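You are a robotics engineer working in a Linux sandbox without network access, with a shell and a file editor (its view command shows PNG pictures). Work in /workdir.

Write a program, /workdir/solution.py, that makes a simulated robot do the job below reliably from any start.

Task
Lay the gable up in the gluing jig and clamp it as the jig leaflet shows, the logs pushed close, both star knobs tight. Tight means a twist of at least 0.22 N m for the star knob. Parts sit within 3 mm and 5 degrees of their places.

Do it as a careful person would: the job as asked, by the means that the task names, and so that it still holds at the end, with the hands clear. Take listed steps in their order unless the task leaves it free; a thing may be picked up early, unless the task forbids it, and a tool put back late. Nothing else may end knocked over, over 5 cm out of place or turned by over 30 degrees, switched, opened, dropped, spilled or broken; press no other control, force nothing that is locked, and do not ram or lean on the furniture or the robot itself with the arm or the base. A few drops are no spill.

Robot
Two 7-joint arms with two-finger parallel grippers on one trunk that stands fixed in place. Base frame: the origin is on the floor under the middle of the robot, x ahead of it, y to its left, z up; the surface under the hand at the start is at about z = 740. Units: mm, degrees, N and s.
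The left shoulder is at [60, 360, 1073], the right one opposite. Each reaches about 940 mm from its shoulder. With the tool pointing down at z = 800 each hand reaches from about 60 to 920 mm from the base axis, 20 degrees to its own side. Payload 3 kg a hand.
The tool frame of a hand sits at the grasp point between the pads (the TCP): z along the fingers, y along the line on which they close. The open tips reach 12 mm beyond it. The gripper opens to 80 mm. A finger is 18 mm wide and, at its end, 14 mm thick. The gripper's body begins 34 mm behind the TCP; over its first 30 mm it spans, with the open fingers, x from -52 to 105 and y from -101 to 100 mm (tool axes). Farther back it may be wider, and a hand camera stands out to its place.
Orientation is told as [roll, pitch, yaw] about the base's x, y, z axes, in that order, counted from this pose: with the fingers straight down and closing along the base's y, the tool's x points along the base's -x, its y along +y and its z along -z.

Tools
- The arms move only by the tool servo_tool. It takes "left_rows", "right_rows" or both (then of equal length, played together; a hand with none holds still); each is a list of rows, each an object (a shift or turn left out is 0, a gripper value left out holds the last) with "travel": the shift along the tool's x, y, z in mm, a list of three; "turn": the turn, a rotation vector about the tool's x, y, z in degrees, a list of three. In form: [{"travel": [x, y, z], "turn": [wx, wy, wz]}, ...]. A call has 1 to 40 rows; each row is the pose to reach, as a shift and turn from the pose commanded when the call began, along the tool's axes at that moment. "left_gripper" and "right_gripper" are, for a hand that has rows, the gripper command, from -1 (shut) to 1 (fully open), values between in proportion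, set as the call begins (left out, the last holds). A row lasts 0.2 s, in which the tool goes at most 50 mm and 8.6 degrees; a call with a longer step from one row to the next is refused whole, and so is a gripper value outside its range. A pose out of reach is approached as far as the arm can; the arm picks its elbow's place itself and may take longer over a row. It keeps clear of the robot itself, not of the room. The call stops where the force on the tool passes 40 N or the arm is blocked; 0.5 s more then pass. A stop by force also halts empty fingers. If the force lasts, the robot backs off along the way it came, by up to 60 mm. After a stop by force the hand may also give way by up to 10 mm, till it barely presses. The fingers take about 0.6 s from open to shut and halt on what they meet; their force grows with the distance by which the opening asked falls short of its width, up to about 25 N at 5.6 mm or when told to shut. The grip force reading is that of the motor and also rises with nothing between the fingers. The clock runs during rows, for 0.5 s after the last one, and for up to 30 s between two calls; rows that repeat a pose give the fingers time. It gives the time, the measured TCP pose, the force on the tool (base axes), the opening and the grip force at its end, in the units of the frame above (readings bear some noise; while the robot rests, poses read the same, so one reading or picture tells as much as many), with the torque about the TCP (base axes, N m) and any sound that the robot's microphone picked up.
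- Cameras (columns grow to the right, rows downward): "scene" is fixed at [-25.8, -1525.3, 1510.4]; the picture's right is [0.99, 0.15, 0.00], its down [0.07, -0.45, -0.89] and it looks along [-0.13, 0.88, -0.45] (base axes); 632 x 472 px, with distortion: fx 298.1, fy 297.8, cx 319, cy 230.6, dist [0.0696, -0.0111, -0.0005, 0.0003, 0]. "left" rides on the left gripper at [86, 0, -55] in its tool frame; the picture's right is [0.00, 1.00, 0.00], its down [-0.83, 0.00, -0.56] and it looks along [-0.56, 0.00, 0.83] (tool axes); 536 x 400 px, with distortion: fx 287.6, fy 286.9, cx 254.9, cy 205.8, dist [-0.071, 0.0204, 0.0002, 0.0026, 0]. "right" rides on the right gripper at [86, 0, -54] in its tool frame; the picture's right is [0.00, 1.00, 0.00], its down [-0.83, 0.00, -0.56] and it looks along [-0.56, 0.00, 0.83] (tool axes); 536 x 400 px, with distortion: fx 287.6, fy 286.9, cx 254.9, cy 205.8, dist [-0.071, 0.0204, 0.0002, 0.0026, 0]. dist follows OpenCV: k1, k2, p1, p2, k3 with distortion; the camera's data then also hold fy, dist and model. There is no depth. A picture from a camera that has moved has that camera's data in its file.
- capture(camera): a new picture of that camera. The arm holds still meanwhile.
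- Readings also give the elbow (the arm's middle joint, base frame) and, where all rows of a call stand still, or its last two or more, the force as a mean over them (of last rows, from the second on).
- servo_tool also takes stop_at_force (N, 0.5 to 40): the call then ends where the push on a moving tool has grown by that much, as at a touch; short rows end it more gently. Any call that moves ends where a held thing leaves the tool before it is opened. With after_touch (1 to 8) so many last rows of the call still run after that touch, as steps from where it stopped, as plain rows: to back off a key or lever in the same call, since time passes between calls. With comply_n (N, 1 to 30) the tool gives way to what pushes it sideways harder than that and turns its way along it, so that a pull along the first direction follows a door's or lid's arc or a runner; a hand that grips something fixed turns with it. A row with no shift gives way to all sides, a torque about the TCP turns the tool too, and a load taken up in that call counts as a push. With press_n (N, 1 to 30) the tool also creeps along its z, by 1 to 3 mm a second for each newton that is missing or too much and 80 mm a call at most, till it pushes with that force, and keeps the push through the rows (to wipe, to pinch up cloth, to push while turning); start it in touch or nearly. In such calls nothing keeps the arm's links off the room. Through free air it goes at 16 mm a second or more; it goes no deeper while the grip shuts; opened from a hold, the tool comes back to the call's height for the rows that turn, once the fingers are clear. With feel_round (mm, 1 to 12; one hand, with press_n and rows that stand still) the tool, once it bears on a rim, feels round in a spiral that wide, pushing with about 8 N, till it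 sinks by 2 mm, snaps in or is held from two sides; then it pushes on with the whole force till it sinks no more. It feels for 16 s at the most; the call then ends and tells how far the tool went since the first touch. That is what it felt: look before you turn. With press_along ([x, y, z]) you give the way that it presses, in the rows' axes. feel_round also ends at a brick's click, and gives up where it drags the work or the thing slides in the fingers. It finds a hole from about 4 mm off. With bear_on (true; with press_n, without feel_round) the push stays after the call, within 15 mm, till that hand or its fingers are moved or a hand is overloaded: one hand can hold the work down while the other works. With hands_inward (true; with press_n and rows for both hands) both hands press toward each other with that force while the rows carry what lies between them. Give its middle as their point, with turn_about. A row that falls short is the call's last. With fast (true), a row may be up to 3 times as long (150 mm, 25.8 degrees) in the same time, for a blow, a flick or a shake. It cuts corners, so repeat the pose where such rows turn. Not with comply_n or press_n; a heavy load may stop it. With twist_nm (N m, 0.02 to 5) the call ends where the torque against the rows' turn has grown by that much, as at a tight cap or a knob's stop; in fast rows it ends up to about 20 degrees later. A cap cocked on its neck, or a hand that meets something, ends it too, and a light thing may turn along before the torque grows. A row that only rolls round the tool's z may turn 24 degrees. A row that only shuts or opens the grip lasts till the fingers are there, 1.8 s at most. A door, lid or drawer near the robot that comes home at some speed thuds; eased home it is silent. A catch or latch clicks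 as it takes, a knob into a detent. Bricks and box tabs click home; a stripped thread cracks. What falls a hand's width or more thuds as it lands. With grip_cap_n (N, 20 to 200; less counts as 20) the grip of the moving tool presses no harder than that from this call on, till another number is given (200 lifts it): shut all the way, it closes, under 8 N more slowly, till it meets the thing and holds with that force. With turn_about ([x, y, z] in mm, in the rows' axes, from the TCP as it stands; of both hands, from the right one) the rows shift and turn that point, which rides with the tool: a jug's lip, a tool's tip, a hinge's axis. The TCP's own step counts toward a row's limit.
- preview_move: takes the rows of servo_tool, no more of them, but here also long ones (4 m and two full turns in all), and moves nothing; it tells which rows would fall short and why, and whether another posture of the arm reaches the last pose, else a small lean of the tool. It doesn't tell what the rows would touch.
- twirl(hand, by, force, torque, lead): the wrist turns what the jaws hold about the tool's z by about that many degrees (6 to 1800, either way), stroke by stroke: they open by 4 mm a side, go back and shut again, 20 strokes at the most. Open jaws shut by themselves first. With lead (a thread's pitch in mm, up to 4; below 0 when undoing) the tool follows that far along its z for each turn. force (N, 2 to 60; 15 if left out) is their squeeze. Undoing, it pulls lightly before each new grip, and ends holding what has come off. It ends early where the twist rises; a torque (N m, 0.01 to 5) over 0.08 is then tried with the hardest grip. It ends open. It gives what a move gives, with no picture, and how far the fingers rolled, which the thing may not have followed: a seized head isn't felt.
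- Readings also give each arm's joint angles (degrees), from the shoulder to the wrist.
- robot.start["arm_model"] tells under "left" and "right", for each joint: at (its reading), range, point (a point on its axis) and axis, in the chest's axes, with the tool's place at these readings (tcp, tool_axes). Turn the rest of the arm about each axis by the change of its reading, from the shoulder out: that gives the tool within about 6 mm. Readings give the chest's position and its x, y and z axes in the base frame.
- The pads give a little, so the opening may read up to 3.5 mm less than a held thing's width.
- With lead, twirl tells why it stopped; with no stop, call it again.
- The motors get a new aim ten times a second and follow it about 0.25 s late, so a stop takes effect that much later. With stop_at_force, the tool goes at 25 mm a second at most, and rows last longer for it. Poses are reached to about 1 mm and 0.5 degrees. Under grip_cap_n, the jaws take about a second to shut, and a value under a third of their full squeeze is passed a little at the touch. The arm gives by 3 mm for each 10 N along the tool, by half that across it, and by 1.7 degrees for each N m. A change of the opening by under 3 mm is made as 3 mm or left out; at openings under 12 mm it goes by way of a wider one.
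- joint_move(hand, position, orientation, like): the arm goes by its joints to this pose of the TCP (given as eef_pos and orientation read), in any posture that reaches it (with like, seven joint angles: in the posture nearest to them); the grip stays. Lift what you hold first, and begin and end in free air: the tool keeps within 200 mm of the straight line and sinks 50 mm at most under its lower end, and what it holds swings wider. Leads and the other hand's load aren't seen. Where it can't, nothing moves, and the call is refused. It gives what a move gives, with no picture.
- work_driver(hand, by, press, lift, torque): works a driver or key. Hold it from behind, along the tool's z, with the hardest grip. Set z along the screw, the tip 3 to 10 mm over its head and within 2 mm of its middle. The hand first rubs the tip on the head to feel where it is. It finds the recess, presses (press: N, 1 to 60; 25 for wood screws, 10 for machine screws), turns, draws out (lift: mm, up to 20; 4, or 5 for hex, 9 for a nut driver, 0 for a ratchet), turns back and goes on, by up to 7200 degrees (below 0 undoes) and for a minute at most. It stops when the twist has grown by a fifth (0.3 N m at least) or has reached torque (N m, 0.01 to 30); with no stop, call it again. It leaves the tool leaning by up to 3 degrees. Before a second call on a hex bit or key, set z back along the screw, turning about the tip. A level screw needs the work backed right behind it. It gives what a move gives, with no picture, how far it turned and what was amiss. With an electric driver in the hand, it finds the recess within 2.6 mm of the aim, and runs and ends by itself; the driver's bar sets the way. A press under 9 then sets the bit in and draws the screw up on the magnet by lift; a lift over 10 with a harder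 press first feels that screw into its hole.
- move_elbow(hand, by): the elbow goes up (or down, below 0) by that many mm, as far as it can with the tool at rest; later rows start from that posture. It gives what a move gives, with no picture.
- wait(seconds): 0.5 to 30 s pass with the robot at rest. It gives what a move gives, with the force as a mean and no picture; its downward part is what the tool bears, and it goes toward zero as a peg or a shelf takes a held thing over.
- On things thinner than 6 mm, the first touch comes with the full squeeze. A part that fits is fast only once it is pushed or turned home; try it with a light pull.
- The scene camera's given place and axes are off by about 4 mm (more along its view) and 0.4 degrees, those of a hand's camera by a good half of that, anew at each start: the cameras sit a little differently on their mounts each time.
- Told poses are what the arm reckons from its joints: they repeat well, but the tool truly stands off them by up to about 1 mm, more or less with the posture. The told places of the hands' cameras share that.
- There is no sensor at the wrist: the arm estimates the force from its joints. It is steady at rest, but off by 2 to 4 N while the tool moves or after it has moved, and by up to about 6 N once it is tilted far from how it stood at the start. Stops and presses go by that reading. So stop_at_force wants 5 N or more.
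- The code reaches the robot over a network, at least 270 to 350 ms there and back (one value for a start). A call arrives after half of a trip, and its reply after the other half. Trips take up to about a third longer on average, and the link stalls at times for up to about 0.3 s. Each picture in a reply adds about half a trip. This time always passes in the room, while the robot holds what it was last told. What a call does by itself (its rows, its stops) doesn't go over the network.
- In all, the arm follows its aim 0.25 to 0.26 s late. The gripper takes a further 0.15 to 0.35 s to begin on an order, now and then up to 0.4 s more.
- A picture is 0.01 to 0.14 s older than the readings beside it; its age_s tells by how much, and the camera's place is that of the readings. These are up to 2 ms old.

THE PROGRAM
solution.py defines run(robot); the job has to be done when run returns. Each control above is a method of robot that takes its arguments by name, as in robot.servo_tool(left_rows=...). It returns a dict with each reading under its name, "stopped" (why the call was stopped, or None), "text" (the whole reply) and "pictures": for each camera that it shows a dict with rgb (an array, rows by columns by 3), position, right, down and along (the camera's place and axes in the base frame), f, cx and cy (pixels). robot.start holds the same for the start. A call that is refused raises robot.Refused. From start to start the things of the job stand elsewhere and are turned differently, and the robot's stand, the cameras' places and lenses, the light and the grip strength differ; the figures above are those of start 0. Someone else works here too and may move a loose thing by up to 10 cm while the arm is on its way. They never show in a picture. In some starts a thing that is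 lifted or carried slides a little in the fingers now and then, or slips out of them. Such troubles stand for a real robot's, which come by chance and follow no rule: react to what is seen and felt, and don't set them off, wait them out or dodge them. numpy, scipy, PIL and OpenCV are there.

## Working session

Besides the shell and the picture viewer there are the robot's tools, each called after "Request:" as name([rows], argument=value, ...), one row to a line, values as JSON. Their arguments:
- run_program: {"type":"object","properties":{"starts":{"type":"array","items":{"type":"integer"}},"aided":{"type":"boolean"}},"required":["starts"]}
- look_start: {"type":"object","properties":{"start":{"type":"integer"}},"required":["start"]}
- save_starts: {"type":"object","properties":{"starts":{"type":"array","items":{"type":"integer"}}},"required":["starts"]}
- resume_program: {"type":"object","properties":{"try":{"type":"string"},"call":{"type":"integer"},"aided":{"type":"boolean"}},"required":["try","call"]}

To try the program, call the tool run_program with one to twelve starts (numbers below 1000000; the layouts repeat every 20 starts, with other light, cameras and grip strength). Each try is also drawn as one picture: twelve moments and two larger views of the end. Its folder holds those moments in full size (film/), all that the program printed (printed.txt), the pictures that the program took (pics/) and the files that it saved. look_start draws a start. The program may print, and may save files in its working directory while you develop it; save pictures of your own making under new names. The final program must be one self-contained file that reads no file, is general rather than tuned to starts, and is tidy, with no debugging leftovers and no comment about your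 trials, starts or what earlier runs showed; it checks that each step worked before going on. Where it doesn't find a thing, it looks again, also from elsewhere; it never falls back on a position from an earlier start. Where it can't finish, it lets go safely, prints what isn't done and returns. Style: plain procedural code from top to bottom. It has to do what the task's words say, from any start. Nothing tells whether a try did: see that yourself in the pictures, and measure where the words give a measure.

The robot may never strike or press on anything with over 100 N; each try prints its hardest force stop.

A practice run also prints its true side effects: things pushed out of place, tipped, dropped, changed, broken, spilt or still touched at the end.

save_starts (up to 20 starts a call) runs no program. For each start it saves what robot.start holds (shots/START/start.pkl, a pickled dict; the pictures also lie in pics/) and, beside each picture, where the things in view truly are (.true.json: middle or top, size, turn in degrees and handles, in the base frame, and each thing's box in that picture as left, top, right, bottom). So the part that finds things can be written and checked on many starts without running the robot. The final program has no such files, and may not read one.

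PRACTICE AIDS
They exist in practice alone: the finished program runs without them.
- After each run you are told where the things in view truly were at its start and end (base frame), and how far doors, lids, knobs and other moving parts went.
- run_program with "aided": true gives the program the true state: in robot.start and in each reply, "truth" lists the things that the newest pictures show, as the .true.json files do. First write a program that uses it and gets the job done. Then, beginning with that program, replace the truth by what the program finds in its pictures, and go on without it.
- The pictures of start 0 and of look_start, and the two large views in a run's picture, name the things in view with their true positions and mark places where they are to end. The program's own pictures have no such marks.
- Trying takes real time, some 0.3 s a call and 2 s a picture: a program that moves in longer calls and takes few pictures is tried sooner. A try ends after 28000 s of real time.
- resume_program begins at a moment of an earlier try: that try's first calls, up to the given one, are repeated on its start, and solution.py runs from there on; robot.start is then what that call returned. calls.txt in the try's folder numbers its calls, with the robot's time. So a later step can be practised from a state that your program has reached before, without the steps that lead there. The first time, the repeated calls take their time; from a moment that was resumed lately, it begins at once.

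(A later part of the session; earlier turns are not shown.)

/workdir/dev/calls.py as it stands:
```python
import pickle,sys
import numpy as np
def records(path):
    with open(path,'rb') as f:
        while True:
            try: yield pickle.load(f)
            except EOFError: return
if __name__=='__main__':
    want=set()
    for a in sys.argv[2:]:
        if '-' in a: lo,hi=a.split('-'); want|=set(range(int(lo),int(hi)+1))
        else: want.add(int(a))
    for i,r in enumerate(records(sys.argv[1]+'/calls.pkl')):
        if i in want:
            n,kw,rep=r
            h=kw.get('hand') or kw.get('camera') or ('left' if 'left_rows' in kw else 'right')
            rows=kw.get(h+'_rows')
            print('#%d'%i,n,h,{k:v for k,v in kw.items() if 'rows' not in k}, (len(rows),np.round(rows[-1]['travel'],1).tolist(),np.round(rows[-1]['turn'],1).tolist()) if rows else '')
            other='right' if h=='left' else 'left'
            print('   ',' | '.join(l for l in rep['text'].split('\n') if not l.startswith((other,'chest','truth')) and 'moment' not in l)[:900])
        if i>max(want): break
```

```bash
cd /workdir; cat src/70_steps.py src/80_run.py
```

```text
# ---------------------------------------------------------------- looking round

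def find_jig(hand):
    """Find the jig from high up, trying several viewpoints."""
    for x, y in ((540, 0), (440, -150), (440, 150), (620, -200), (620, 200)):
        view = look_from(hand, [x, y, 1060, 0, 15, 0])
        level = job.table_z + JIG_HEIGHT
        starts = [frame((x, y, level), (0, 0, yaw + turn))
                  for x, y, yaw in spot([top_view(view, level)], "jig", 3) for turn in (0, 180)]
        if starts:
            jig = best_fit([view], "jig", starts, [9, 9, 5, 0.1, 0.1, 4], spans=(9, 9, 6, 6, 4, 4, 2.5, 1.5))
            if jig.score > 0.3:
                job.jig = frame((*jig.pose[:2, 3], level), (0, 0, yaw_of(jig.pose)))
                return
    raise Mishap("the jig was not found")


def calibrate(hand):
    """Find how the hand's camera sits on its mount, from views of the jig with the hand turned."""
    x, y = job.jig[:2, 3]
    aims = [[x, y, job.table_z + 190, 0, 25, 0]]
    aims += [[x, y, job.table_z + 130, 0, 0, -turn * SIDE[hand]] for turn in (0, 90, 180)]
    views = [look_from(hand, aim) for aim in aims]
    job.mount[hand] = np.eye(4)
    pose = fit(views, "jig", job.jig, [3, 3, 1, 0.1, 0.1, 2], spans=(12, 12, 8, 8, 6, 6, 4, 4, 2.5, 2.5, 1.5, 1.5),
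               mount_slack=[2, 2, 5, 0.4, 0.4, 0.4])
    if support(views, "jig", pose) < 0.45:
        raise Mishap("the views of the jig do not agree")
    job.jig = pose
    job.jig_level[hand] = pose[2, 3]
    job.jig_tint[hand] = tint(views, "jig", pose, [0.9, 0.9, 0])


def survey(side, kinds, away, shift):
    """Look over a stretch of the table on one side of the jig, and note what lies there."""
    hand = "left" if side > 0 else "right"
    use(hand)
    views = []
    for x, y, pitch in ((0, 0, 20), (150, 0, 10), (150, 170, 10), (0, 170, 20)):
        place = job.bench + [x + shift, side * (away + y + shift), 260]
        views.append(look_from(hand, camera_aim(hand, place, pitch)))
    if away > 150:
        find_board(views, side)
        find_open_table(views)
    find_parts(views, kinds)


def search(kind):
    """The loose parts of a kind. Till one is clearly known, look: on their board, on the jig, and beyond."""
    kin = {1: LOGS[::-1], -1: CLAMP_PARTS}
    side = 1 if kind in LOGS else -1
    for shift in (0, 45):
        for stretch_side, kinds, away in ((side, kin[side], 240), (side, (kind,), -85),
                                          (-side, kin[-side] + (kind,), 240), (side, kin[side], 450)):
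            if not any(part.kind == kind and (is_clear(part) or shift) for part in job.loose):
                survey(stretch_side, kinds, away, shift)
    parts = [part for part in job.loose if part.kind == kind]
    if not parts:
        job.doubted = []
        raise Mishap(f"the {kind} was not found")
    return parts


def follow_jig(view, others):
    """Update the jig's pose from one close view, since the jig is loose on the table."""
    start = job.jig.copy()
    start[2, 3] = job.jig_level[view["hand"]]
    jig = best_fit([view], "jig", [start], [4, 4, 0.1, 0.02, 0.02, 3], solids_of(others))
    if jig.score < 0.3:
        job.jig_lost = True
        raise Mishap("the jig is no longer where it was")
    job.jig = jig.pose


# ---------------------------------------------------------------- taking a part

def look_closer(hand, part):
    """A leaning or poorly seen part gets two close views, one from each side."""
    x, y, z = part.pose[:3, 3]
    views = [look_from(hand, camera_aim(hand, [x - 55, y + aside, z + 165], 10)) for aside in (-65, 65)]
    closer = identify_again(views, part)
    if closer.score < FOUND[part.kind]:
        raise Mishap(f"the {part.kind} is no longer where it was")
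    part.pose, part.score, part.views = closer.pose, closer.score, views


def backed_off(grasp, by):
    """The grasp's aim drawn back upward between the pads."""
    closing = grasp.tool[:3, 1]
    return grasp.aim + np.r_[by * (np.array([0, 0, 1]) - closing[2] * closing), 0, 0, 0]


def drag_clear(part):
    """Draw a part that the fingers cannot get round into the open, under the shut fingertips."""
    hand, aim, shift = plan_drag(part)
    job.drags += 1
    use(hand)
    travel(hand, raised(aim, 20), 0)
    creep(hand, raised(aim, -4))
    play(hand, np.linspace(job.aim[hand], job.aim[hand] + np.r_[shift, 0, 0, 0], 13)[1:], press_n=5)
    glide(hand, raised(job.aim[hand], 22), pace=12)


def hover_over(hand, part, step, grasp):
    """Take a last look at a part from just above its grasp, and return the corrected grasp.

    If the part seems gone but was doubted at this place before and found there again, the
    hand's shadow hides it; then the touch and the jaws' width have to tell."""
    travel(hand, backed_off(grasp, 48), grasp.opening + 16)
    view = look(hand)
    seen = best_fit([view], part.kind, [part.pose], slack_of(part), solids_of(all_things(but=part)))
    if seen.score > 0.6 * FOUND[part.kind]:
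        moved = np.linalg.norm(seen.pose[:3, 3] - part.pose[:3, 3]) > 2.5
        part.pose = seen.pose if moved else fit(part.views + [view], part.kind, part.pose, slack_of(part))
        grasp = plan_grasp(part, step, [hand]) or grasp
    elif not times_doubted(part):
        raise Mishap(f"the {part.kind} is no longer where it was")
    if np.abs(backed_off(grasp, 48) - job.aim[hand]).max() > 20:
        travel(hand, backed_off(grasp, 48))
    return grasp


def close_on(hand, part, grasp):
    """Lower the fingers round a part and shut them."""
    glide(hand, backed_off(grasp, 26), opening=grasp.opening, pace=15)
    if creep(hand, backed_off(grasp, -2.5 * grasp.shallow), pace=2.5):
        if job.aim[hand][2] > grasp.aim[2] + 2.5:
            raise Mishap(f"the fingers met something beside the {part.kind}")
        glide(hand, raised(job.aim[hand], 0.4))
    set_jaws(hand, 0)
    if not grasp.width - 4.5 < opening_of(hand) < grasp.width + 3:
        raise Mishap(f"the jaws did not close on the {part.kind}")


def take(step):
    """Pick up a part for a step and return the hand; job.held then tells how it sits in the fingers."""
    kind = STEPS[step][0]
    plans = [(plan_grasp(part, step), part) for part in search(kind)]
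    grasp, part = min(plans, key=lambda plan: (plan[0].cost if plan[0] else 99) - 5 * plan[1].score)
    hand = grasp.hand if grasp else "left" if part.pose[1, 3] > 0 else "right"
    use(hand)
    try:
        if not grasp or tilt_of(part.pose) > 2 or not is_clear(part):
            look_closer(hand, part)
            grasp = plan_grasp(part, step, [hand]) or grasp
        if grasp:
            grasp = hover_over(hand, part, step, grasp)
            close_on(hand, part, grasp)
    except Mishap as mishap:
        job.doubted += [] if isinstance(mishap, Shortfall) else [part]
        job.failed_grasps += [grasp] if grasp else []
        raise
    if not grasp:
        drag_clear(part)
        raise Mishap(f"the {kind} had to be drawn clear first")
    job.loose = [other for other in job.loose if other is not part]
    pose = held_pose(kind, tool_frame(told_aim(hand)), part.pose)
    job.held = SimpleNamespace(kind=kind, width=opening_of(hand), pose=pose)
    if kind == "washer" and tilt_of(part.pose) < 5:
        job.pegs.append(SimpleNamespace(kind="peg", pose=part.pose))
    grasp.aim = job.aim[hand]
    glide(hand, backed_off(grasp, 25), pace=10)
    return hand


def look_at_held(hand):
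    """Update the held part's pose in the fingers, where it may have slid, and return the view."""
    view, held = look(hand), job.held
    slack = [5, 0.3, 4, 0.3, 7, 15 if held.kind == "knob" else 0.3]
    for slides in ([(0, 0, 0)], [(x, z, pitch) for x in (-9, 0, 9) for z in (0, 6) for pitch in (-22, 0, 22)]):
        starts = [view["tool"] @ frame((x, 0, z + 8), (0, pitch, 0)) @ frame((0, 0, -8)) @ held.pose
                  for x, z, pitch in slides]
        part = best_fit([view], held.kind, starts, slack, axes=view["tool"], spans=(10, 10, 6, 6, 4, 4, 2.5, 2))
        if part.score > FOUND[held.kind]:
            break
    if part.score > 0.6 * FOUND[held.kind]:
        seen = inverse(view["tool"]) @ part.pose
        # One view tells the distance poorly, and a part slides downward rather than sideways.
        sight, sideways = CAMERA_PLACE / np.linalg.norm(CAMERA_PLACE), np.cross(view["tool"][2, :3], [0, 1, 0])
        nearer = sideways @ (seen - held.pose)[:3, 3] * (sideways @ sight) / ((sideways @ sight) ** 2 + 0.08)
        held.pose = frame(-sight * nearer * (abs(nearer) < 4)) @ seen
    return view


def let_go(hand, by):
    """Open the jaws a little and rise clear."""
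    opening, job.held = opening_of(hand) + by, None
    set_jaws(hand, opening)
    glide(hand, raised(job.aim[hand], 22), pace=12)


def set_aside(hand):
    """Stand the held part on the table, to take it afresh. One that stands on edge is tipped over."""
    kind, held = job.held.kind, job.held.pose
    aim = plan_setting_aside(hand, kind, held)
    travel(hand, raised(aim, 35))
    creep(hand, aim, pace=3)
    pose = tool_frame(told_aim(hand)) @ held
    let_go(hand, 14)
    if on_edge(kind, pose):
        tip_over(hand, kind, pose)
    x, y, z = pose[:3, 3]
    job.loose = []
    find_parts([look_from(hand, camera_aim(hand, [x - 45, y + aside, z + 200], 15)) for aside in (-55, 55)], [kind])


def tip_over(hand, kind, pose):
    """Lay a log or bar that stands on edge flat: a fingertip bears on its top and rolls it round its foot."""
    height, thickness = np.ptp(SHAPES[kind]["outline"][:, 1]), np.ptp(SHAPES[kind]["span"])
    forward, opening, overlap = np.r_[tipping_way(pose), 0, 0, 0], 40, 3.5
    on_top = np.r_[pose[:2, 3], job.table_z + height + 12, 0, 0, job.aim[hand][5]]
    on_top += forward * (thickness / 2 - overlap - opening / 2)
    glide(hand, raised(on_top, 10), opening=opening, pace=15)
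    creep(hand, raised(on_top, -3), pace=1.5)
    arc = [raised(job.aim[hand], height * (np.cos(angle) - 1) + overlap * np.sin(angle) - 1.5)
           + forward * (height * np.sin(angle) + overlap * (1 - np.cos(angle)))
           for angle in np.radians(np.arange(0, 50, 4))]
    play(hand, arc + [arc[-1] + forward * ahead for ahead in (3, 6, 9, 12)])
    glide(hand, raised(job.aim[hand], 25), pace=12)


# ---------------------------------------------------------------- putting it in the jig

def aim_for(hand, step):
    """The aim that holds the part where the step lets go of it, or None if it sits too awkwardly."""
    heights = height_map(all_things(), 1)
    aim, _ = plan_placing(hand, job.held.kind, job.held.pose, set_down_pose(step), heights)
    if aim is not None and job.held.kind == "washer":
        aim[2] += rise_needed(heights, apply(tool_frame(aim), hand_points(job.held.width + 7)))
    return aim


def bring_over(hand, step):
    """Carry the part over its place, look at it and the jig, and return the corrected aim."""
    aim = aim_for(hand, step)
    if aim is None:
        return None
    travel(hand, np.r_[aim[:2], TRAVEL_Z, aim[3:]])
    view = look_at_held(hand)
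    follow_jig(view, placed_things() + [SimpleNamespace(kind=job.held.kind, pose=view["tool"] @ job.held.pose)])
    closer = aim_for(hand, step)
    if closer is not None and np.abs(closer - aim).max() > 12:
        travel(hand, np.r_[closer[:2], TRAVEL_Z, closer[3:]])
    return closer


def lay_log(hand, step, aim):
    """Set a log down behind the last one and push it home."""
    glide(hand, np.r_[aim[:2], job.aim[hand][2], aim[3:]], raised(aim, 18), pace=20)
    if creep(hand, aim) and job.aim[hand][2] > aim[2] + 3:
        raise Mishap(f"the {job.held.kind} met something on its way down")
    let_go(hand, 8)
    push_home(hand, step)
    job.placed[step] = STEPS[step][1]


def push_home(hand, step):
    """Push a log and those before it against the fence with the back of the shut fingers."""
    rear = STEPS[step][1][0, 3] - LOG_WIDTH / 2 - FINGER_THICKNESS
    start, goal = (aim_of(job.jig @ frame((x, 0, 16), (0, 0, -90 * SIDE[hand])) @ FINGERS_DOWN, 0)
                   for x in (rear - 31, rear + 1.2))
    glide(hand, np.r_[start[:2], max(job.aim[hand][2], start[2] + 20), start[3:]], opening=0, pace=25)
    glide(hand, raised(start, 18), pace=25)
    if creep(hand, start, pace=4):
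        raise Mishap("the fingers met something behind the logs")
    creep(hand, goal)
    back = goal + 0.2 * (start - goal)
    glide(hand, np.minimum(back, np.r_[job.aim[hand][0] - 4, back[1:]]), raised(back, 30), pace=15)


def thread_on(hand, step, aim):
    """Lower a part over its post; where it catches, feel for the hole. Tell whether it went on."""
    kind = job.held.kind
    foot = STEPS[step][1][2, 3] + SHAPES[kind]["corners"][:, 2].min()
    above_post = (PIN_TOP if kind == "spacer" else STUD_TOP) - foot
    seated = 9.5 if kind in ("spacer", "knob") else 4.5
    glide(hand, np.r_[aim[:2], job.aim[hand][2], aim[3:]], raised(aim, above_post + 6), pace=15)
    goal = raised(aim, 6 if kind == "knob" else 0)
    for radius in (2.5, 2.5, 4):
        creep(hand, np.r_[job.aim[hand][:2], goal[2:]], pace=1.5)
        if told_aim(hand)[2] < aim[2] + seated:
            break
        down = tool_frame(job.aim[hand])[:3, :3].T @ [0, 0, -1]
        play(hand, [job.aim[hand]] * 3, press_n=8, feel_round=radius, press_along=down.tolist())
    view = look_at_held(hand)
    error = inverse(job.jig @ STEPS[step][1]) @ view["tool"] @ job.held.pose
    return np.hypot(*error[:2, 3]) < 3 and error[2, 3] < seated + 3 + 4 * (kind == "washer") and tilt_of(error) < 12


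def tighten(hand, step):
    """Turn the knob under the fingers till the wrist feels the torque."""
    job.held = None
    for _ in range(5):
        job.reply = job.robot.twirl(hand=hand, by=1440, torque=KNOB_TORQUE, lead=KNOB_PITCH)
        job.aim[hand] = told_aim(hand)
        if "torque asked" in (job.reply["stopped"] or ""):
            job.placed[step] = STEPS[step][1]
            break
    glide(hand, raised(job.aim[hand], 30), opening=56, pace=12)
    if step not in job.placed:
        raise Mishap("the knob did not tighten")


def put(hand, step):
    """Put the held part in its place, or aside if it has to be taken afresh."""
    kind = job.held.kind
    for _ in range(3):
        aim = bring_over(hand, step)
        if aim is None:
            break
        if kind in LOGS:
            lay_log(hand, step, aim)
            return
        if thread_on(hand, step, aim):
            if kind == "knob":
                tighten(hand, step)
            else:
                let_go(hand, 9)
                job.placed[step] = STEPS[step][1]
            return
        glide(hand, raised(job.aim[hand], 30), pace=10)
    set_aside(hand)


# ---------------------------------------------------------------- checking

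def inspect(hand):
    """A view of the jig and what is in it."""
    view = look_from(hand, [job.jig[0, 3] - 20, job.jig[1, 3], job.table_z + 160, 0, 10, 0])
    follow_jig(view, placed_things())
    return view


def misplacement(view, step):
    """How a placed part is seen to sit, in the jig's axes: shift, turn and the share of edges seen."""
    kind, place = STEPS[step]
    others = [thing for other, thing in zip(job.placed, placed_things()) if other != step]
    others.append(SimpleNamespace(kind="jig", pose=job.jig))
    if kind == "knob":
        starts = [job.jig @ place @ frame((0, 0, rise), (0, 0, turn)) for rise in (0, 6) for turn in (0, 20, 40)]
        part = best_fit([view], kind, starts, [0.2, 0.2, 4, 0.2, 0.2, 15], solids_of(others))
    else:
        part = best_fit([view], kind, [job.jig @ place], [3, 3, 0.3, 0.2, 0.2, 3], solids_of(others))
    seen = inverse(job.jig) @ part.pose
    return seen[:3, 3] - place[:3, 3], wrap(yaw_of(seen) - yaw_of(place)) * (not SHAPES[kind]["round"]), part.score


def sits_well(view, step):
    kind = STEPS[step][0]
    shift, turn, score = misplacement(view, step)
    pushed_close = kind not in LOGS or shift[0] > -1.2
    return score > SEEN_IN_PLACE and np.linalg.norm(shift[:2]) < 2.5 and shift[2] < 3 and abs(turn) < 3 and pushed_close


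def is_on_its_post(hand, step):
    """Whether a part that was lost has dropped onto its pin or stud. A knob then still sits high."""
    kind = STEPS[step][0]
    if kind in LOGS:
        return False
    view = inspect(hand)
    return misplacement(view, step)[2] > SEEN_IN_PLACE if kind == "knob" else sits_well(view, step)


def push_again(hand, step):
    travel(hand, np.r_[job.jig[0, 3] - 100, job.jig[1, 3], TRAVEL_Z, 0, 0, -90 * SIDE[hand]], 0)
    push_home(hand, step)


def tighten_again(hand, step):
    aim, _ = plan_placing(hand, "knob", frame((0, 0, 12)) @ FINGERS_DOWN, job.jig @ STEPS[step][1], height_map([]))
    if aim is None:
        raise Mishap("the knob is out of reach")
    travel(hand, raised(aim, 30), 50)
    creep(hand, raised(aim, 3))
    job.placed.pop(step, None)
    tighten(hand, step)


def check(hand, step):
    """Look whether the step's part sits in its place; a log is pushed again, and a knob turned again."""
    kind, last_log = STEPS[step][0], len(LOGS) - 1
    view = inspect(hand)
    for _ in range(2):
        if sits_well(view, step):
            break
        if kind in LOGS:
            push_again(hand, step)
        elif kind == "knob":
            tighten_again(hand, step)
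        view = inspect(hand)
    if not sits_well(view, step) and kind != "knob":
        del job.placed[step]
        raise Mishap(f"the {kind} does not sit in its place")
    if kind in ("spacer", "bar", "washer") and not sits_well(view, last_log):
        push_again(hand, last_log)
# ---------------------------------------------------------------- the job

def start_job(robot):
    job.robot, job.reply = robot, robot.start
    job.aim = {hand: told_aim(hand) for hand in SIDE}
    job.mount = {hand: np.eye(4) for hand in SIDE}
    job.hand = job.held = job.jig = None
    job.table_z, job.jig_level, job.jig_tint, job.jig_lost = TABLE_Z, {}, {}, False
    job.bench = np.array([400.0, 0.0, TABLE_Z])
    job.boards, job.pegs, job.loose, job.placed = {}, [], [], {}
    job.no_leaflet = np.zeros(len(np.arange(*MAP_Y)), bool)
    job.failed_grasps, job.doubted, job.drags = [], [], 0


def get_bearings():
    """Find the jig and calibrate both cameras on it. The bench is the free table before the jig."""
    job.hand = "left"
    for hand in ("right", "left"):
        use(hand)
        if hand == "right":
            find_jig(hand)
            job.bench[:2] = job.jig[:2, 3] - [150, 0]
        calibrate(hand)
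    job.table_z = job.bench[2] = np.mean(list(job.jig_level.values())) - JIG_HEIGHT


def recover(trouble):
    """After a mishap: free the hand, get clear, and forget where the loose parts were."""
    hand = job.hand
    if job.held:
        with suppress(Shortfall):
            glide(hand, raised(job.aim[hand], 25), pace=10)
    elif job.aim[hand][2] < TRAVEL_Z - 5:
        with suppress(Shortfall):
            let_go(hand, 8)
    if isinstance(trouble, Shortfall):
        unwind(hand)
    if job.held:
        set_aside(hand)
    else:
        job.loose = []
    if job.jig_lost:
        find_jig(hand)
        job.jig_lost = False


def do_next_step(after_mishap):
    if len(job.jig_level) < len(SIDE):
        get_bearings()
    step = len(job.placed)
    if not (after_mishap and is_on_its_post(job.hand, step)):
        put(take(step), step)
    elif STEPS[step][0] == "knob":
        tighten_again(job.hand, step)
    else:
        job.placed[step] = STEPS[step][1]
    if step in job.placed:
        check(job.hand, step)


def withdraw(trouble):
    """Put down whatever is still held and take the hand out of the way."""
    for _ in range(3):
        try:
            if trouble:
                recover(trouble)
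            park(job.hand)
            return
        except (Mishap, job.robot.Refused) as mishap:
            trouble = mishap


def run(robot):
    start_job(robot)
    trouble, done, tries = None, 0, 0
    while done < len(STEPS) and tries < TRIES_PER_STEP:
        try:
            if trouble:
                recover(trouble)
            do_next_step(after_mishap=bool(trouble))
            trouble = None
        except (Mishap, robot.Refused) as mishap:
            print(f"Setback: {mishap}")
            trouble = mishap
        done, tries = (done + 1, 0) if len(job.placed) > done else (done, tries + 1)
    withdraw(trouble)
    missing = [kind for kind, _ in STEPS[len(job.placed):]]
    print("Not done: " + ", ".join(missing) if missing else "The gable is laid up and clamped.")
```

```bash
cd /workdir; cat dev/lib.py; cat dev/mkset.py; cat dev/t_why.py; cat dev/reg.sh; cat dev/x_drop.py
```

```text
import glob,pickle,sys,os
import numpy as np, cv2
for _f in sorted(glob.glob('/workdir/src/[0-8]*.py')):
    exec(compile(open(_f).read(),_f,'exec'))
if 'job' not in globals(): job=SimpleNamespace()
job.mount={'left':np.eye(4),'right':np.eye(4)}
def load(n): return pickle.load(open(n,'rb'))
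def save(n,im): cv2.imwrite(n,np.ascontiguousarray(np.asarray(im)[:,:,::-1]))
def gam(im,g=0.6): return (255*(np.clip(im,0,255)/255.)**g).astype(np.uint8)
def V(path,hand=None):
    p=load(path); hand=hand or ('right' if 'right' in os.path.basename(path) else 'left')
    v=make_view(p,hand,tool_frame(p['tool']),p['width']); v['truth']=p.get('truth'); v['name']=path; return v
def draw(view,items,scale=2,crop=None,others=(),g=0.6):
    im=cv2.resize(gam(view['image'],g),None,fx=scale,fy=scale,interpolation=cv2.INTER_CUBIC)
    for kind,pose in items:
        idx=visible_edges(view,kind,pose,others)
        for u in project(view,apply(pose,SHAPES[kind]['points'][idx])):
            u=(u+.5)*scale-.5; cv2.circle(im,(int(round(u[0])),int(round(u[1]))),0 if scale<3 else 1,(0,255,0),-1)
    if crop:
        u=(project(view,items[0][1][:3,3])+.5)*scale-.5; im=cv2.getRectSubPix(im,crop,(float(round(u[0])),float(round(u[1]))))
    return im[::-1,::-1].copy()
def six(p): return np.round(np.r_[p[:3,3],Rotation.from_matrix(p[:3,:3]).as_euler('xyz',degrees=True)],2)
np.set_printoptions(suppress=True,linewidth=200)
sys.path.insert(0,'/workdir/dev')
from calls import records
def run_views(run,upto=10**9):
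    """call number -> view, for the captures of a run (with the truth that came with them)."""
    out={}
    for i,r in enumerate(records(run+'/calls.pkl')):
        if i>upto: break
        if i==0: job.reply=r; continue
        n,kw,rep=r
        if n=='capture':
            h=kw['camera']; v=make_view(rep['pictures'][h],h,tool_frame(told_aim(h)),opening_of(h)); v['truth']=rep.get('truth'); v['name']=(run,i); out[i]=v
        elif 'left_eef_pos' in rep: job.reply=rep
    return out
def run_state(run):
    import re
    job.jig_level={}
    for l in open(run+'/trace.txt'):
        m=re.search(r' cal (\w+) (\[.*?\]) (\[.*?\])',l)
        if m:
            j,mt=eval(m[2]),eval(m[3]); job.mount[m[1]]=frame(mt[:3],mt[3:]); job.jig=frame(j[:3],j[3:]); job.jig_level[m[1]]=j[2]
    job.table_z=np.mean(list(job.jig_level.values()))-21
    job.bench=np.r_[job.jig[:2,3]-[150,0],job.table_z]
    job.boards, job.pegs, job.loose, job.placed = {}, [], [], {}
    job.failed_grasps, job.doubted, job.drags, job.no_leaflet = [], [], 0, np.zeros(1520,bool)
def run_setup(run,upto=10**9):
    vs=run_views(run,upto); run_state(run); job.jig_tint={}
    for h in SIDE:
        cal=[v for i,v in sorted(vs.items()) if v['hand']==h and 4<i<=21][:4]
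        job.jig_tint[h]=tint(cal,'jig',job.jig,[.9,.9,0])
    return vs
KINDS=LOGS[::-1]+CLAMP_PARTS
def load_set(f):
    d=load(f)
    for v in d['views']: v['image']=v['image'].astype(np.float32)
    job.mount=d['mount']; job.jig=d['jig']; job.table_z=d['table_z']; job.jig_tint=d['tint']
    job.bench=np.r_[job.jig[:2,3]-[150,0],job.table_z]
    job.boards,job.pegs,job.loose,job.placed,job.doubted,job.failed_grasps={},[],[],{},[],[]
    parts=[]; job.drags, job.no_leaflet = 0, np.zeros(1520,bool)
    for t in d['truth']:
        k=[k for k in KINDS if all(w in t['name'] for w in k.split())]
        if not k or 'size' not in t: continue
        k=k[0]; c=np.array(t['centre'],float)
        st=[s for s,(n,p) in enumerate(STEPS) if n==k and np.linalg.norm((job.jig@p)[:3,3]-c)<4]
        if st: job.placed[st[0]]=STEPS[st[0]][1]; continue
        n=0
        for v in d['views']:
            if in_picture(v,project(v,c),15) and not any(hidden_by(pl,c[None],camera_of(v)[:3,3])[0] for pl in v['fingers']): n+=1
        parts.append(SimpleNamespace(kind=k,centre=c,yaw=t['yaw'],tilt=t['tilt'],nviews=n))
    return d['views'],parts
def prep(f):
    f=f if '/' in f else 'dev/set/%s.pkl'%f
    views,parts=load_set(f)
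    side=1 if views[0]['hand']=='left' else -1
    off=np.mean([v['camera'][1,3] for v in views])-job.jig[1,3]
    far=abs(off)>150
    for s in (1,-1): job.boards[s]=SimpleNamespace(kind='board',pose=frame((job.jig[0,3]-20,job.jig[1,3]+305*s,job.table_z+9)))
    find_open_table(views)
    kinds=(LOGS[::-1] if side>0 else CLAMP_PARTS) if far and '016' not in f else KINDS
    if '016' in f:
        # logs of earlier steps that are out of view count as placed
        later=[s for s in job.placed]+[4 for q in parts if q.kind in CLAMP_PARTS and abs(q.centre[1]-job.jig[1,3])<140]
        n=int(os.path.basename(f)[:-4].split('_')[-1])
        tr=[l for l in open('runs/'+os.path.basename(f)[:12]+'/trace.txt') if ' CHECK ' in l or ' TOOK ' in l]
        done=0; last=''
        for l in tr:
            if int(l.split('#')[1].split()[0])>n: break
            done+=('CHECK' in l and 'TOOK' in last); last=l
        job.placed={s:STEPS[s][1] for s in range(done)}
    kinds=LOGS[::-1] if side>0 else CLAMP_PARTS
    want=STEPS[len(job.placed)][0] if '016' in f else None
    if want: kinds=(kinds if far else ())+(want,)*(not far or want not in kinds)
    elif not far: kinds=tuple({q.kind for q in parts if abs(q.centre[1]-job.jig[1,3])<170}) or ('peak log',)
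    return views,parts,kinds,off
exec(open('dev/lib.py').read())
import re
os.makedirs('dev/set',exist_ok=True)
for run in sys.argv[1:]:
    name=os.path.basename(run)
    if not os.path.exists(run+'/calls.pkl'): continue
    L=[int(re.search(r'#(\d+)',l)[1]) for l in open(run+'/trace.txt') if '  loose' in l]
    vs=run_setup(run,max(L)); ks=sorted(vs); seen=[]
    for n in L:
        idx=[k for k in ks if k<=n][-4:]
        if idx[-1]-idx[0]>8 or len({vs[k]['hand'] for k in idx})>1: continue
        views=[vs[k] for k in idx]
        T={}
        for v in views:
            for t in v['truth'] or []: T[(t['name'],tuple(t['centre']))]=t
        odd=tuple(sorted({(t['name'],int(round(t['centre'][0]/8)),int(round(t['centre'][1]/8))) for t in T.values() if 'size' in t and any(k.split()[-1] in t['name'] for k in KINDS) and 'leaflet' not in t['name']}))
        key=(views[0]['hand'],tuple(np.round(views[0]['camera'][:2,3]/10)),odd)
        if not odd: key=key[:2]
        if seen.count(key)>=1 or not T: continue
        seen.append(key)
        jg=[t for t in T.values() if 'gluing' in t['name']]
        J=frame((*jg[0]['centre'][:2],job.table_z+21),(0,0,jg[0]['yaw']+90)) if jg else job.jig
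        for v in views: v['image']=v['image'].astype(np.float16)
        pickle.dump(dict(views=views,truth=list(T.values()),mount=dict(job.mount),jig=J,table_z=job.table_z,tint=job.jig_tint),open(f'dev/set/{name}_{n}.pkl','wb'))
    print(name,len(seen),flush=True)
exec(open('dev/lib.py').read())
# args: set:kind[:x,y,z,r,p,y relative to the jig]
rows=[]
for a in sys.argv[1:]:
    f,kind,*rest=a.split(':'); far="+" in kind; kind=[k for k in KINDS if kind.strip("+") in k][0]
    views,parts,kinds,off=prep(f); heights=height_map(all_things())
    fittings = [apply(job.jig, piece) for piece in SHAPES["jig"]["pieces"][1:] + [JIG_LABEL]]
    if rest:
        v=np.array(eval(rest[0]),float); pose=frame(v[:3]+np.r_[job.jig[:2,3],0],v[3:]); p=best_fit(views,kind,[pose],[1,1,1,1,1,1],whole=True); c=pose[:3,3]
    else:
        q=min([q for q in parts if q.kind==kind.strip("+")],key=lambda q:np.linalg.norm(q.centre[:2]-job.jig[:2,3])*(1-2*far)); c=q.centre
        p=identify(views,kind,*q.centre[:2],q.yaw,heights); print('  first',six(p.pose),round(p.score,2)); p=identify_again(views,p)
    tops = {level: [top_view(view, level, job.jig[0, 3] + np.array([-270, 195]), fittings) for view in views] for level in job.table_z + np.array([21, 35, 49])}
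    C=list(candidates(views,tops,kind))
    print(a,c,six(p.pose),'score %.2f raw %.2f rest %.2f like %.2f tint %.2f'%(p.score,support(views,kind,p.pose,whole=True),resting_well(p,heights),likeness(views,kind,p.pose),tint(views,kind,p.pose,.7)-job.jig_tint[views[0]['hand']]),
          'cands',[(i,int(x-c[0]),int(y-c[1]),int(w)) for i,(x,y,w) in enumerate(C) if np.hypot(x-c[0],y-c[1])<30],len(C))
    big=not SHAPES[kind]['round']
    rows.append(np.hstack([cv2.resize(draw(v,[(kind,p.pose)],scale=2 if big else 4,crop=(450,300)),(450,300)) for v in views]))
save('/tmp/a.png',np.vstack(rows))
#!/bin/bash
# usage: reg.sh OUT patterns...
cd /workdir; export OMP_NUM_THREADS=1 OPENBLAS_NUM_THREADS=1
o=$1; shift
python dev/t_set.py 0 "$@" > /tmp/r0.txt 2>&1 & python dev/t_set.py 1 "$@" > /tmp/r1.txt 2>&1; wait
sort -V /tmp/r0.txt /tmp/r1.txt > $o
awk '{t+=$3; n+=$4} END {print NR" sets, found "n", "t" s"}' $o
for k in MISS FALSE BAD; do echo -n "$k $(grep -o $k $o | wc -l) "; done; echo
_bring=bring_over
_dropped=set()
def bring_over(hand,step):
    rng=np.random.default_rng(int(abs(job.robot.start['left_eef_pos'][0]*10+job.jig_tint['left']*1e5))+step)
    aim=aim_for(hand,step)
    if aim is not None and step not in _dropped and rng.random()<(0.5 if step<4 else 0.75):
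        _dropped.add(step)
        a,b=(np.r_[p[:2],TRAVEL_Z,p[3:]] for p in (job.aim[hand],aim))
        n=rows_between(a,b,40,7); f=rng.uniform(0,0.9)
        glide(hand,a,a+f*(b-a))
        kind,job.held=job.held.kind,None
        play(hand,[a+min(f+k/n,1)*(b-a) for k in (1,2,3,3)],80)
        _say('TESTDROP',kind,job.aim[hand])
        raise Mishap('test drop of the '+kind)
    return _bring(hand,step)
_srch=search
def search(kind):
    r=_srch(kind); _say('SEARCHED',kind,[(_six(p.pose),round(float(p.score),2)) for p in r],_tr(kind)); return r
```

```bash
cd /workdir; cat dev/debug.py; cat dev/mk_resume.py; cat dev/calls.py; cat dev/t_last.py; ls dev; ls runs/023_start182 | head; cat dev/build.py
```

```text
# ======================= DEBUG =======================
import pickle, time, functools
_LOG = []
def _six(p): return np.round(np.r_[p[:3,3],Rotation.from_matrix(p[:3,:3]).as_euler('xyz',degrees=True)],1).tolist()
def _say(*a):
    with open('trace.txt','a') as f: print('%4.0f #%d'%(job.reply['t'],len(_LOG)),*[np.round(x,1).tolist() if isinstance(x,np.ndarray) else (round(float(x),2) if isinstance(x,(float,np.floating)) else x) for x in a],file=f)
class _Rec:
    def __init__(s,r): s.r=r; s.start=r.start; s.Refused=r.Refused
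    def __getattr__(s,n):
        def f(**kw):
            r=getattr(s.r,n)(**kw); _LOG.append(n)
            with open('calls.pkl','ab') as fh: pickle.dump((n,kw,dict(r)),fh)
            if r.get('stopped') or n=='twirl':
                h=kw.get('hand') or ('left' if 'left_rows' in kw else 'right')
                _say('   stop',n,r[h+'_eef_pos'],'F',r[h+'_contact_force'],'w',r[h+'_gripper_width'],(r.get('stopped') or '')[:110],[l for l in r['text'].split('\n') if l.startswith(('stops','fingers','sound','heard'))])
            elif 'out of reach' in r.get('text',''): _say('   SHORT',[l for l in r['text'].split('\n') if 'out of reach' in l])
            elif 'sound' in r.get('text',''): _say('   sound',[l for l in r['text'].split('\n') if 'sound' in l])
            if r.get('truth'): job.truth=r['truth']
            return r
        return f
def _tr(kind):
    return [(t['centre'],t['yaw'],t['tilt']) for t in getattr(job,'truth',[]) if all(w in t['name'] for w in kind.split()) and 'size' in t and 'leaflet' not in t['name']]
def _wrap(name,after):
    g=globals()[name]
    def f(*a,**k):
        try: r=g(*a,**k)
        except Mishap as e:
            if not hasattr(e,'said'): e.said=1; _say('MISHAP in',name,e)
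            raise
        after(r,*a); return r
    globals()[name]=f
_wrap('find_jig',lambda r,h:_say('jig',_six(job.jig)))
_wrap('calibrate',lambda r,h:_say('cal',h,_six(job.jig),_six(job.mount[h])))
_wrap('find_parts',lambda r,*a:_say('  loose',' | '.join('%s %s %.2f'%(p.kind.split()[0],np.round(_six(p.pose)).astype(int).tolist(),p.score) for p in job.loose).replace(', ',',')))
_wrap('look_closer',lambda r,h,p:_say('closer',p.kind,_six(p.pose),p.score,_tr(p.kind)))
_wrap('plan_grasp',lambda r,p,*a:_say('grasp',p.kind,r.hand,r.aim,'open',r.opening,'cost',r.cost,'shallow'*bool(r.shallow)) if len(a)>1 and r else None)
_wrap('take',lambda r,s:_say('TOOK',job.held.kind,_six(job.held.pose),'w',job.held.width))
_wrap('look_at_held',lambda r,h:_say('held',_six(job.held.pose),'world',_six(r['tool']@job.held.pose),_tr(job.held.kind)))
_wrap('follow_jig',lambda r,*a:_say('  jig',_six(job.jig),_tr('jig')))
_wrap('misplacement',lambda r,v,s:_say('CHECK',STEPS[s][0],*r))
_wrap('thread_on',lambda r,h,s,a:_say('thread',r,told_aim(h),a))
_wrap('set_aside',lambda r,h:_say('ASIDE',[(p.kind,_six(p.pose),round(p.score,2)) for p in job.loose[-1:]]))
_wrap('plan_drag',lambda r,p:_say('DRAG',p.kind,*r))
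_wrap('unwind',lambda r,h:_say('UNWOUND',job.reply[h+'_joint angles']))
_wrap('push_again',lambda r,h,s:_say('PUSHED AGAIN',s))
_wrap('tighten_again',lambda r,h,s:_say('TIGHTENED AGAIN',s))
for _n in ('put','check','recover','do_next_step'): _wrap(_n,lambda *a:None)
_bf=best_fit
def best_fit(views,kind,starts,*a,**k):
    r=_bf(views,kind,starts,*a,**k)
    if len(views)==1: _say('     fit',kind,len(starts),r.score,'moved',r.pose[:3,3]-starts[0][:3,3])
    return r
_run=run
def run(robot):
    with open('calls.pkl','wb') as fh: pickle.dump(dict(robot.start),fh)
    open('trace.txt','w').close()
    _run(_Rec(robot)); _say('END cpu',time.process_time())
# usage: mk_resume.py RUN:CALL ...  -> dev/x_resume.py, a tail that restores the program's state at those moments
exec(open('dev/lib.py').read())
import re
S={}
for a in sys.argv[1:]:
    name,call=a.split(':'); call=int(call); run='runs/'+name
    vs=run_setup(run,max(call,22)); done=0; last=''
    for l in open(run+'/trace.txt'):
        if int(l.split('#')[1].split()[0])>call: break
        if ' CHECK ' in l or ' TOOK ' in l: done+=('CHECK' in l and 'TOOK' in last); last=l
    for i,r in enumerate(records(run+'/calls.pkl')):
        if i==call: rep=r[2]; break
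    hand='left' if np.linalg.norm(np.array(rep['left_eef_pos'])-[380,760,1100])>20 else 'right'
    S[round(rep['left_eef_pos'][0]+rep['right_eef_pos'][0]+rep['left_eef_pos'][1]+rep['right_eef_pos'][1],1)]=dict(mount={h:m.tolist() for h,m in job.mount.items()},jig=job.jig.tolist(),level=job.jig_level,tint={h:float(t) for h,t in job.jig_tint.items()},done=done,hand=hand)
    print(a,done,hand,rep['t'])
open('dev/x_resume.py','w').write('_S='+repr(S)+'''
_start_job=start_job
def start_job(robot):
    _start_job(robot); r=robot.start
    key=r['left_eef_pos'][0]+r['right_eef_pos'][0]+r['left_eef_pos'][1]+r['right_eef_pos'][1]
    s=_S[min(_S,key=lambda k:abs(k-key))]
    job.mount={h:np.array(m) for h,m in s['mount'].items()}; job.jig=np.array(s['jig']); job.jig_level=s['level']; job.jig_tint=s['tint']
    job.table_z=np.mean(list(job.jig_level.values()))-21; job.bench=np.r_[job.jig[:2,3]-[150,0],job.table_z]
    job.placed={k:STEPS[k][1] for k in range(s['done'])}; job.hand=s['hand']
    job.boards={k:SimpleNamespace(kind='board',pose=frame((job.jig[0,3]-20,job.jig[1,3]+305*k,job.table_z+9))) for k in (1,-1)[:1+(s['done']>3)]}
    job.until=s['done']+1+(s['done'] in (4,6,8,10))
class _Enough(BaseException): pass
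_next=do_next_step
def do_next_step(after_mishap):
    if len(job.placed)>=job.until: raise _Enough
    _next(after_mishap)
_run2=run
def run(robot):
    try: _run2(robot)
    except _Enough: print('ENOUGH',len(job.placed))
_srch=search
def search(kind):
    r=_srch(kind); _say('SEARCHED',kind,[(_six(p.pose),round(float(p.score),2)) for p in r],_tr(kind)); return r
''')
import pickle,sys
import numpy as np
def records(path):
    with open(path,'rb') as f:
        while True:
            try: yield pickle.load(f)
            except EOFError: return
if __name__=='__main__':
    want=set()
    for a in sys.argv[2:]:
        if '-' in a: lo,hi=a.split('-'); want|=set(range(int(lo),int(hi)+1))
        else: want.add(int(a))
    for i,r in enumerate(records(sys.argv[1]+'/calls.pkl')):
        if i in want:
            n,kw,rep=r
            h=kw.get('hand') or kw.get('camera') or ('left' if 'left_rows' in kw else 'right')
            rows=kw.get(h+'_rows')
            print('#%d'%i,n,h,{k:v for k,v in kw.items() if 'rows' not in k}, (len(rows),np.round(rows[-1]['travel'],1).tolist(),np.round(rows[-1]['turn'],1).tolist()) if rows else '')
            other='right' if h=='left' else 'left'
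            print('   ',' | '.join(l for l in rep['text'].split('\n') if not l.startswith((other,'chest','truth')) and 'moment' not in l)[:900])
        if i>max(want): break
# where the parts of a kind were last seen (truth), with the call numbers
import sys; sys.path.insert(0,'/workdir/dev')
from calls import records
import numpy as np
word=sys.argv[1]
for run in sys.argv[2:]:
    seen=[]; J=None
    for i,r in enumerate(records(run+'/calls.pkl')):
        rep=r if i==0 else r[2]
        for t in rep.get('truth') or []:
            if 'gluing' in t['name'] and J is None: J=np.r_[t['centre'][:2],0]
            if word in t['name'] and 'size' in t and 'leaflet' not in t['name'] and J is not None:
                c=np.array(t['centre'])-J
                m=[s for s in seen if np.abs(s[0]-c).max()<3]
                if m: m[0][3]=i
                else: seen.append([c,t['tilt'],i,i])
    print(run[5:],'J',J[:2],' '.join('%s/T%d#%d-%d'%(str(c.astype(int).tolist()).replace(' ',''),t,a,b) for c,t,a,b in seen))
a0.txt
a1.txt
base.py
build.py
calls.py
cam.py
debug.py
ed.py
hard.txt
inhand.pkl
lib.py
mk_resume.py
mkset.py
mot.py
mounts.pkl
o.png
r_all.txt
r_base_hard.txt
r_new.txt
r_old016.txt
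reg.sh
set
set_found0.pkl
set_found1.pkl
spot0.pkl
spot1.pkl
t1.py
t2.py
t3.py
t_bare.py
t_cal.py
t_chk.py
t_col.py
t_find.py
t_hyp.py
t_k.py
t_lab.py
t_lab2.py
t_last.py
t_leaf.py
t_m.py
t_moved.py
t_parts.py
t_plan.py
t_plan2.py
t_prev.py
t_set.py
t_shape.py
t_slip.py
t_spot.py
t_why.py
t_x.py
x_drop.py
x_prev.py
x_resume.py
x_tip.py
calls.pkl
calls.txt
film
film.png
pics
printed.txt
solution.py
trace.txt
import glob,sys
s='\n\n'.join(open(f).read().rstrip('\n')+'\n' for f in sorted(glob.glob('/workdir/src/*.py')))
if 'final' not in sys.argv: s+=open('/workdir/dev/debug.py').read()
for a in sys.argv[1:]:
    if a.endswith('.py'): s+='\n'+open(a).read()
compile(s,'solution.py','exec'); open('/workdir/solution.py','w').write(s); print(s.count('\n'),'lines')
```

```bash
cd /workdir; export OMP_NUM_THREADS=1 OPENBLAS_NUM_THREADS=1; cp -r src src_v3; python dev/build.py final; (python dev/mkset.py runs/023_start18{1,2,4,5,6} > /tmp/mk0.txt 2>&1 &) ; (python dev/mkset.py runs/023_start18{7,8,9} runs/023_start19{0,3} > /tmp/mk1.txt 2>&1 &); cat dev/t_set.py; cat dev/hard.txt
```

```text
1511 lines
exec(open('dev/lib.py').read())
import time
pats=sys.argv[2:] or ['']
files=sorted({f for p in pats for f in glob.glob('dev/set/%s.pkl'%p) or glob.glob('dev/set/*%s*.pkl'%p)})
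for f in files[int(sys.argv[1])::2]:
    views,parts,kinds,off=prep(f); t0=time.time()
    find_parts(views,kinds); line=[]
    used=set()
    for p in job.loose:
        c=[q for q in parts if q.kind==p.kind and np.linalg.norm(q.centre-p.pose[:3,3])<12]
        if not c: line.append('FALSE %s %s %.2f'%(p.kind,np.round(six(p.pose)-np.r_[job.jig[:2,3],0,0,0,0]).astype(int).tolist(),p.score)); continue
        q=c[0]; used.add(id(q)); e=np.linalg.norm(q.centre-p.pose[:3,3]); tl=min(q.tilt,180-q.tilt) if p.kind!='knob' else q.tilt
        dy=0 if SHAPES[p.kind]['round'] or tl>60 else abs(wrap(yaw_of(p.pose)-q.yaw))
        bad=e>4 or abs(min(tilt_of(p.pose),180 if p.kind=='knob' else 180-tilt_of(p.pose))-tl)>8 or (dy>3 and q.tilt<90)
        if bad or p.score<FOUND[p.kind]+0.1: line.append('%s%s %.2f e%.1f T%d/%d Y%d n%d'%('BAD '*bool(bad),p.kind,p.score,e,tilt_of(p.pose),q.tilt,dy,q.nviews))
    for q in parts:
        if id(q) not in used and q.nviews>=2 and q.kind in kinds: line.append('MISS %s %s T%d n%d'%(q.kind,(q.centre-np.r_[job.jig[:2,3],0]).astype(int).tolist(),q.tilt,q.nviews))
    print(os.path.basename(f)[:-4].replace('_start',':'),'y%d'%off,'%ds'%(time.time()-t0),len(used),' | '.join(line).replace(', ',','),flush=True)
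016_start160_248
016_start160_266
016_start160_282
016_start160_306
016_start160_332
016_start160_340
016_start160_358
016_start160_426
016_start160_476
016_start160_510
016_start163_224
016_start163_256
016_start163_290
016_start163_524
016_start163_584
016_start171_118
016_start172_212
016_start172_220
016_start172_280
016_start172_386
016_start172_420
016_start172_446
016_start172_480
016_start172_548
016_start174_131
016_start174_140
016_start174_179
016_start174_195
016_start174_238
016_start174_348
016_start171_82
016_start171_96
016_start174_67
016_start174_81
016_start179_149
016_start179_200
```

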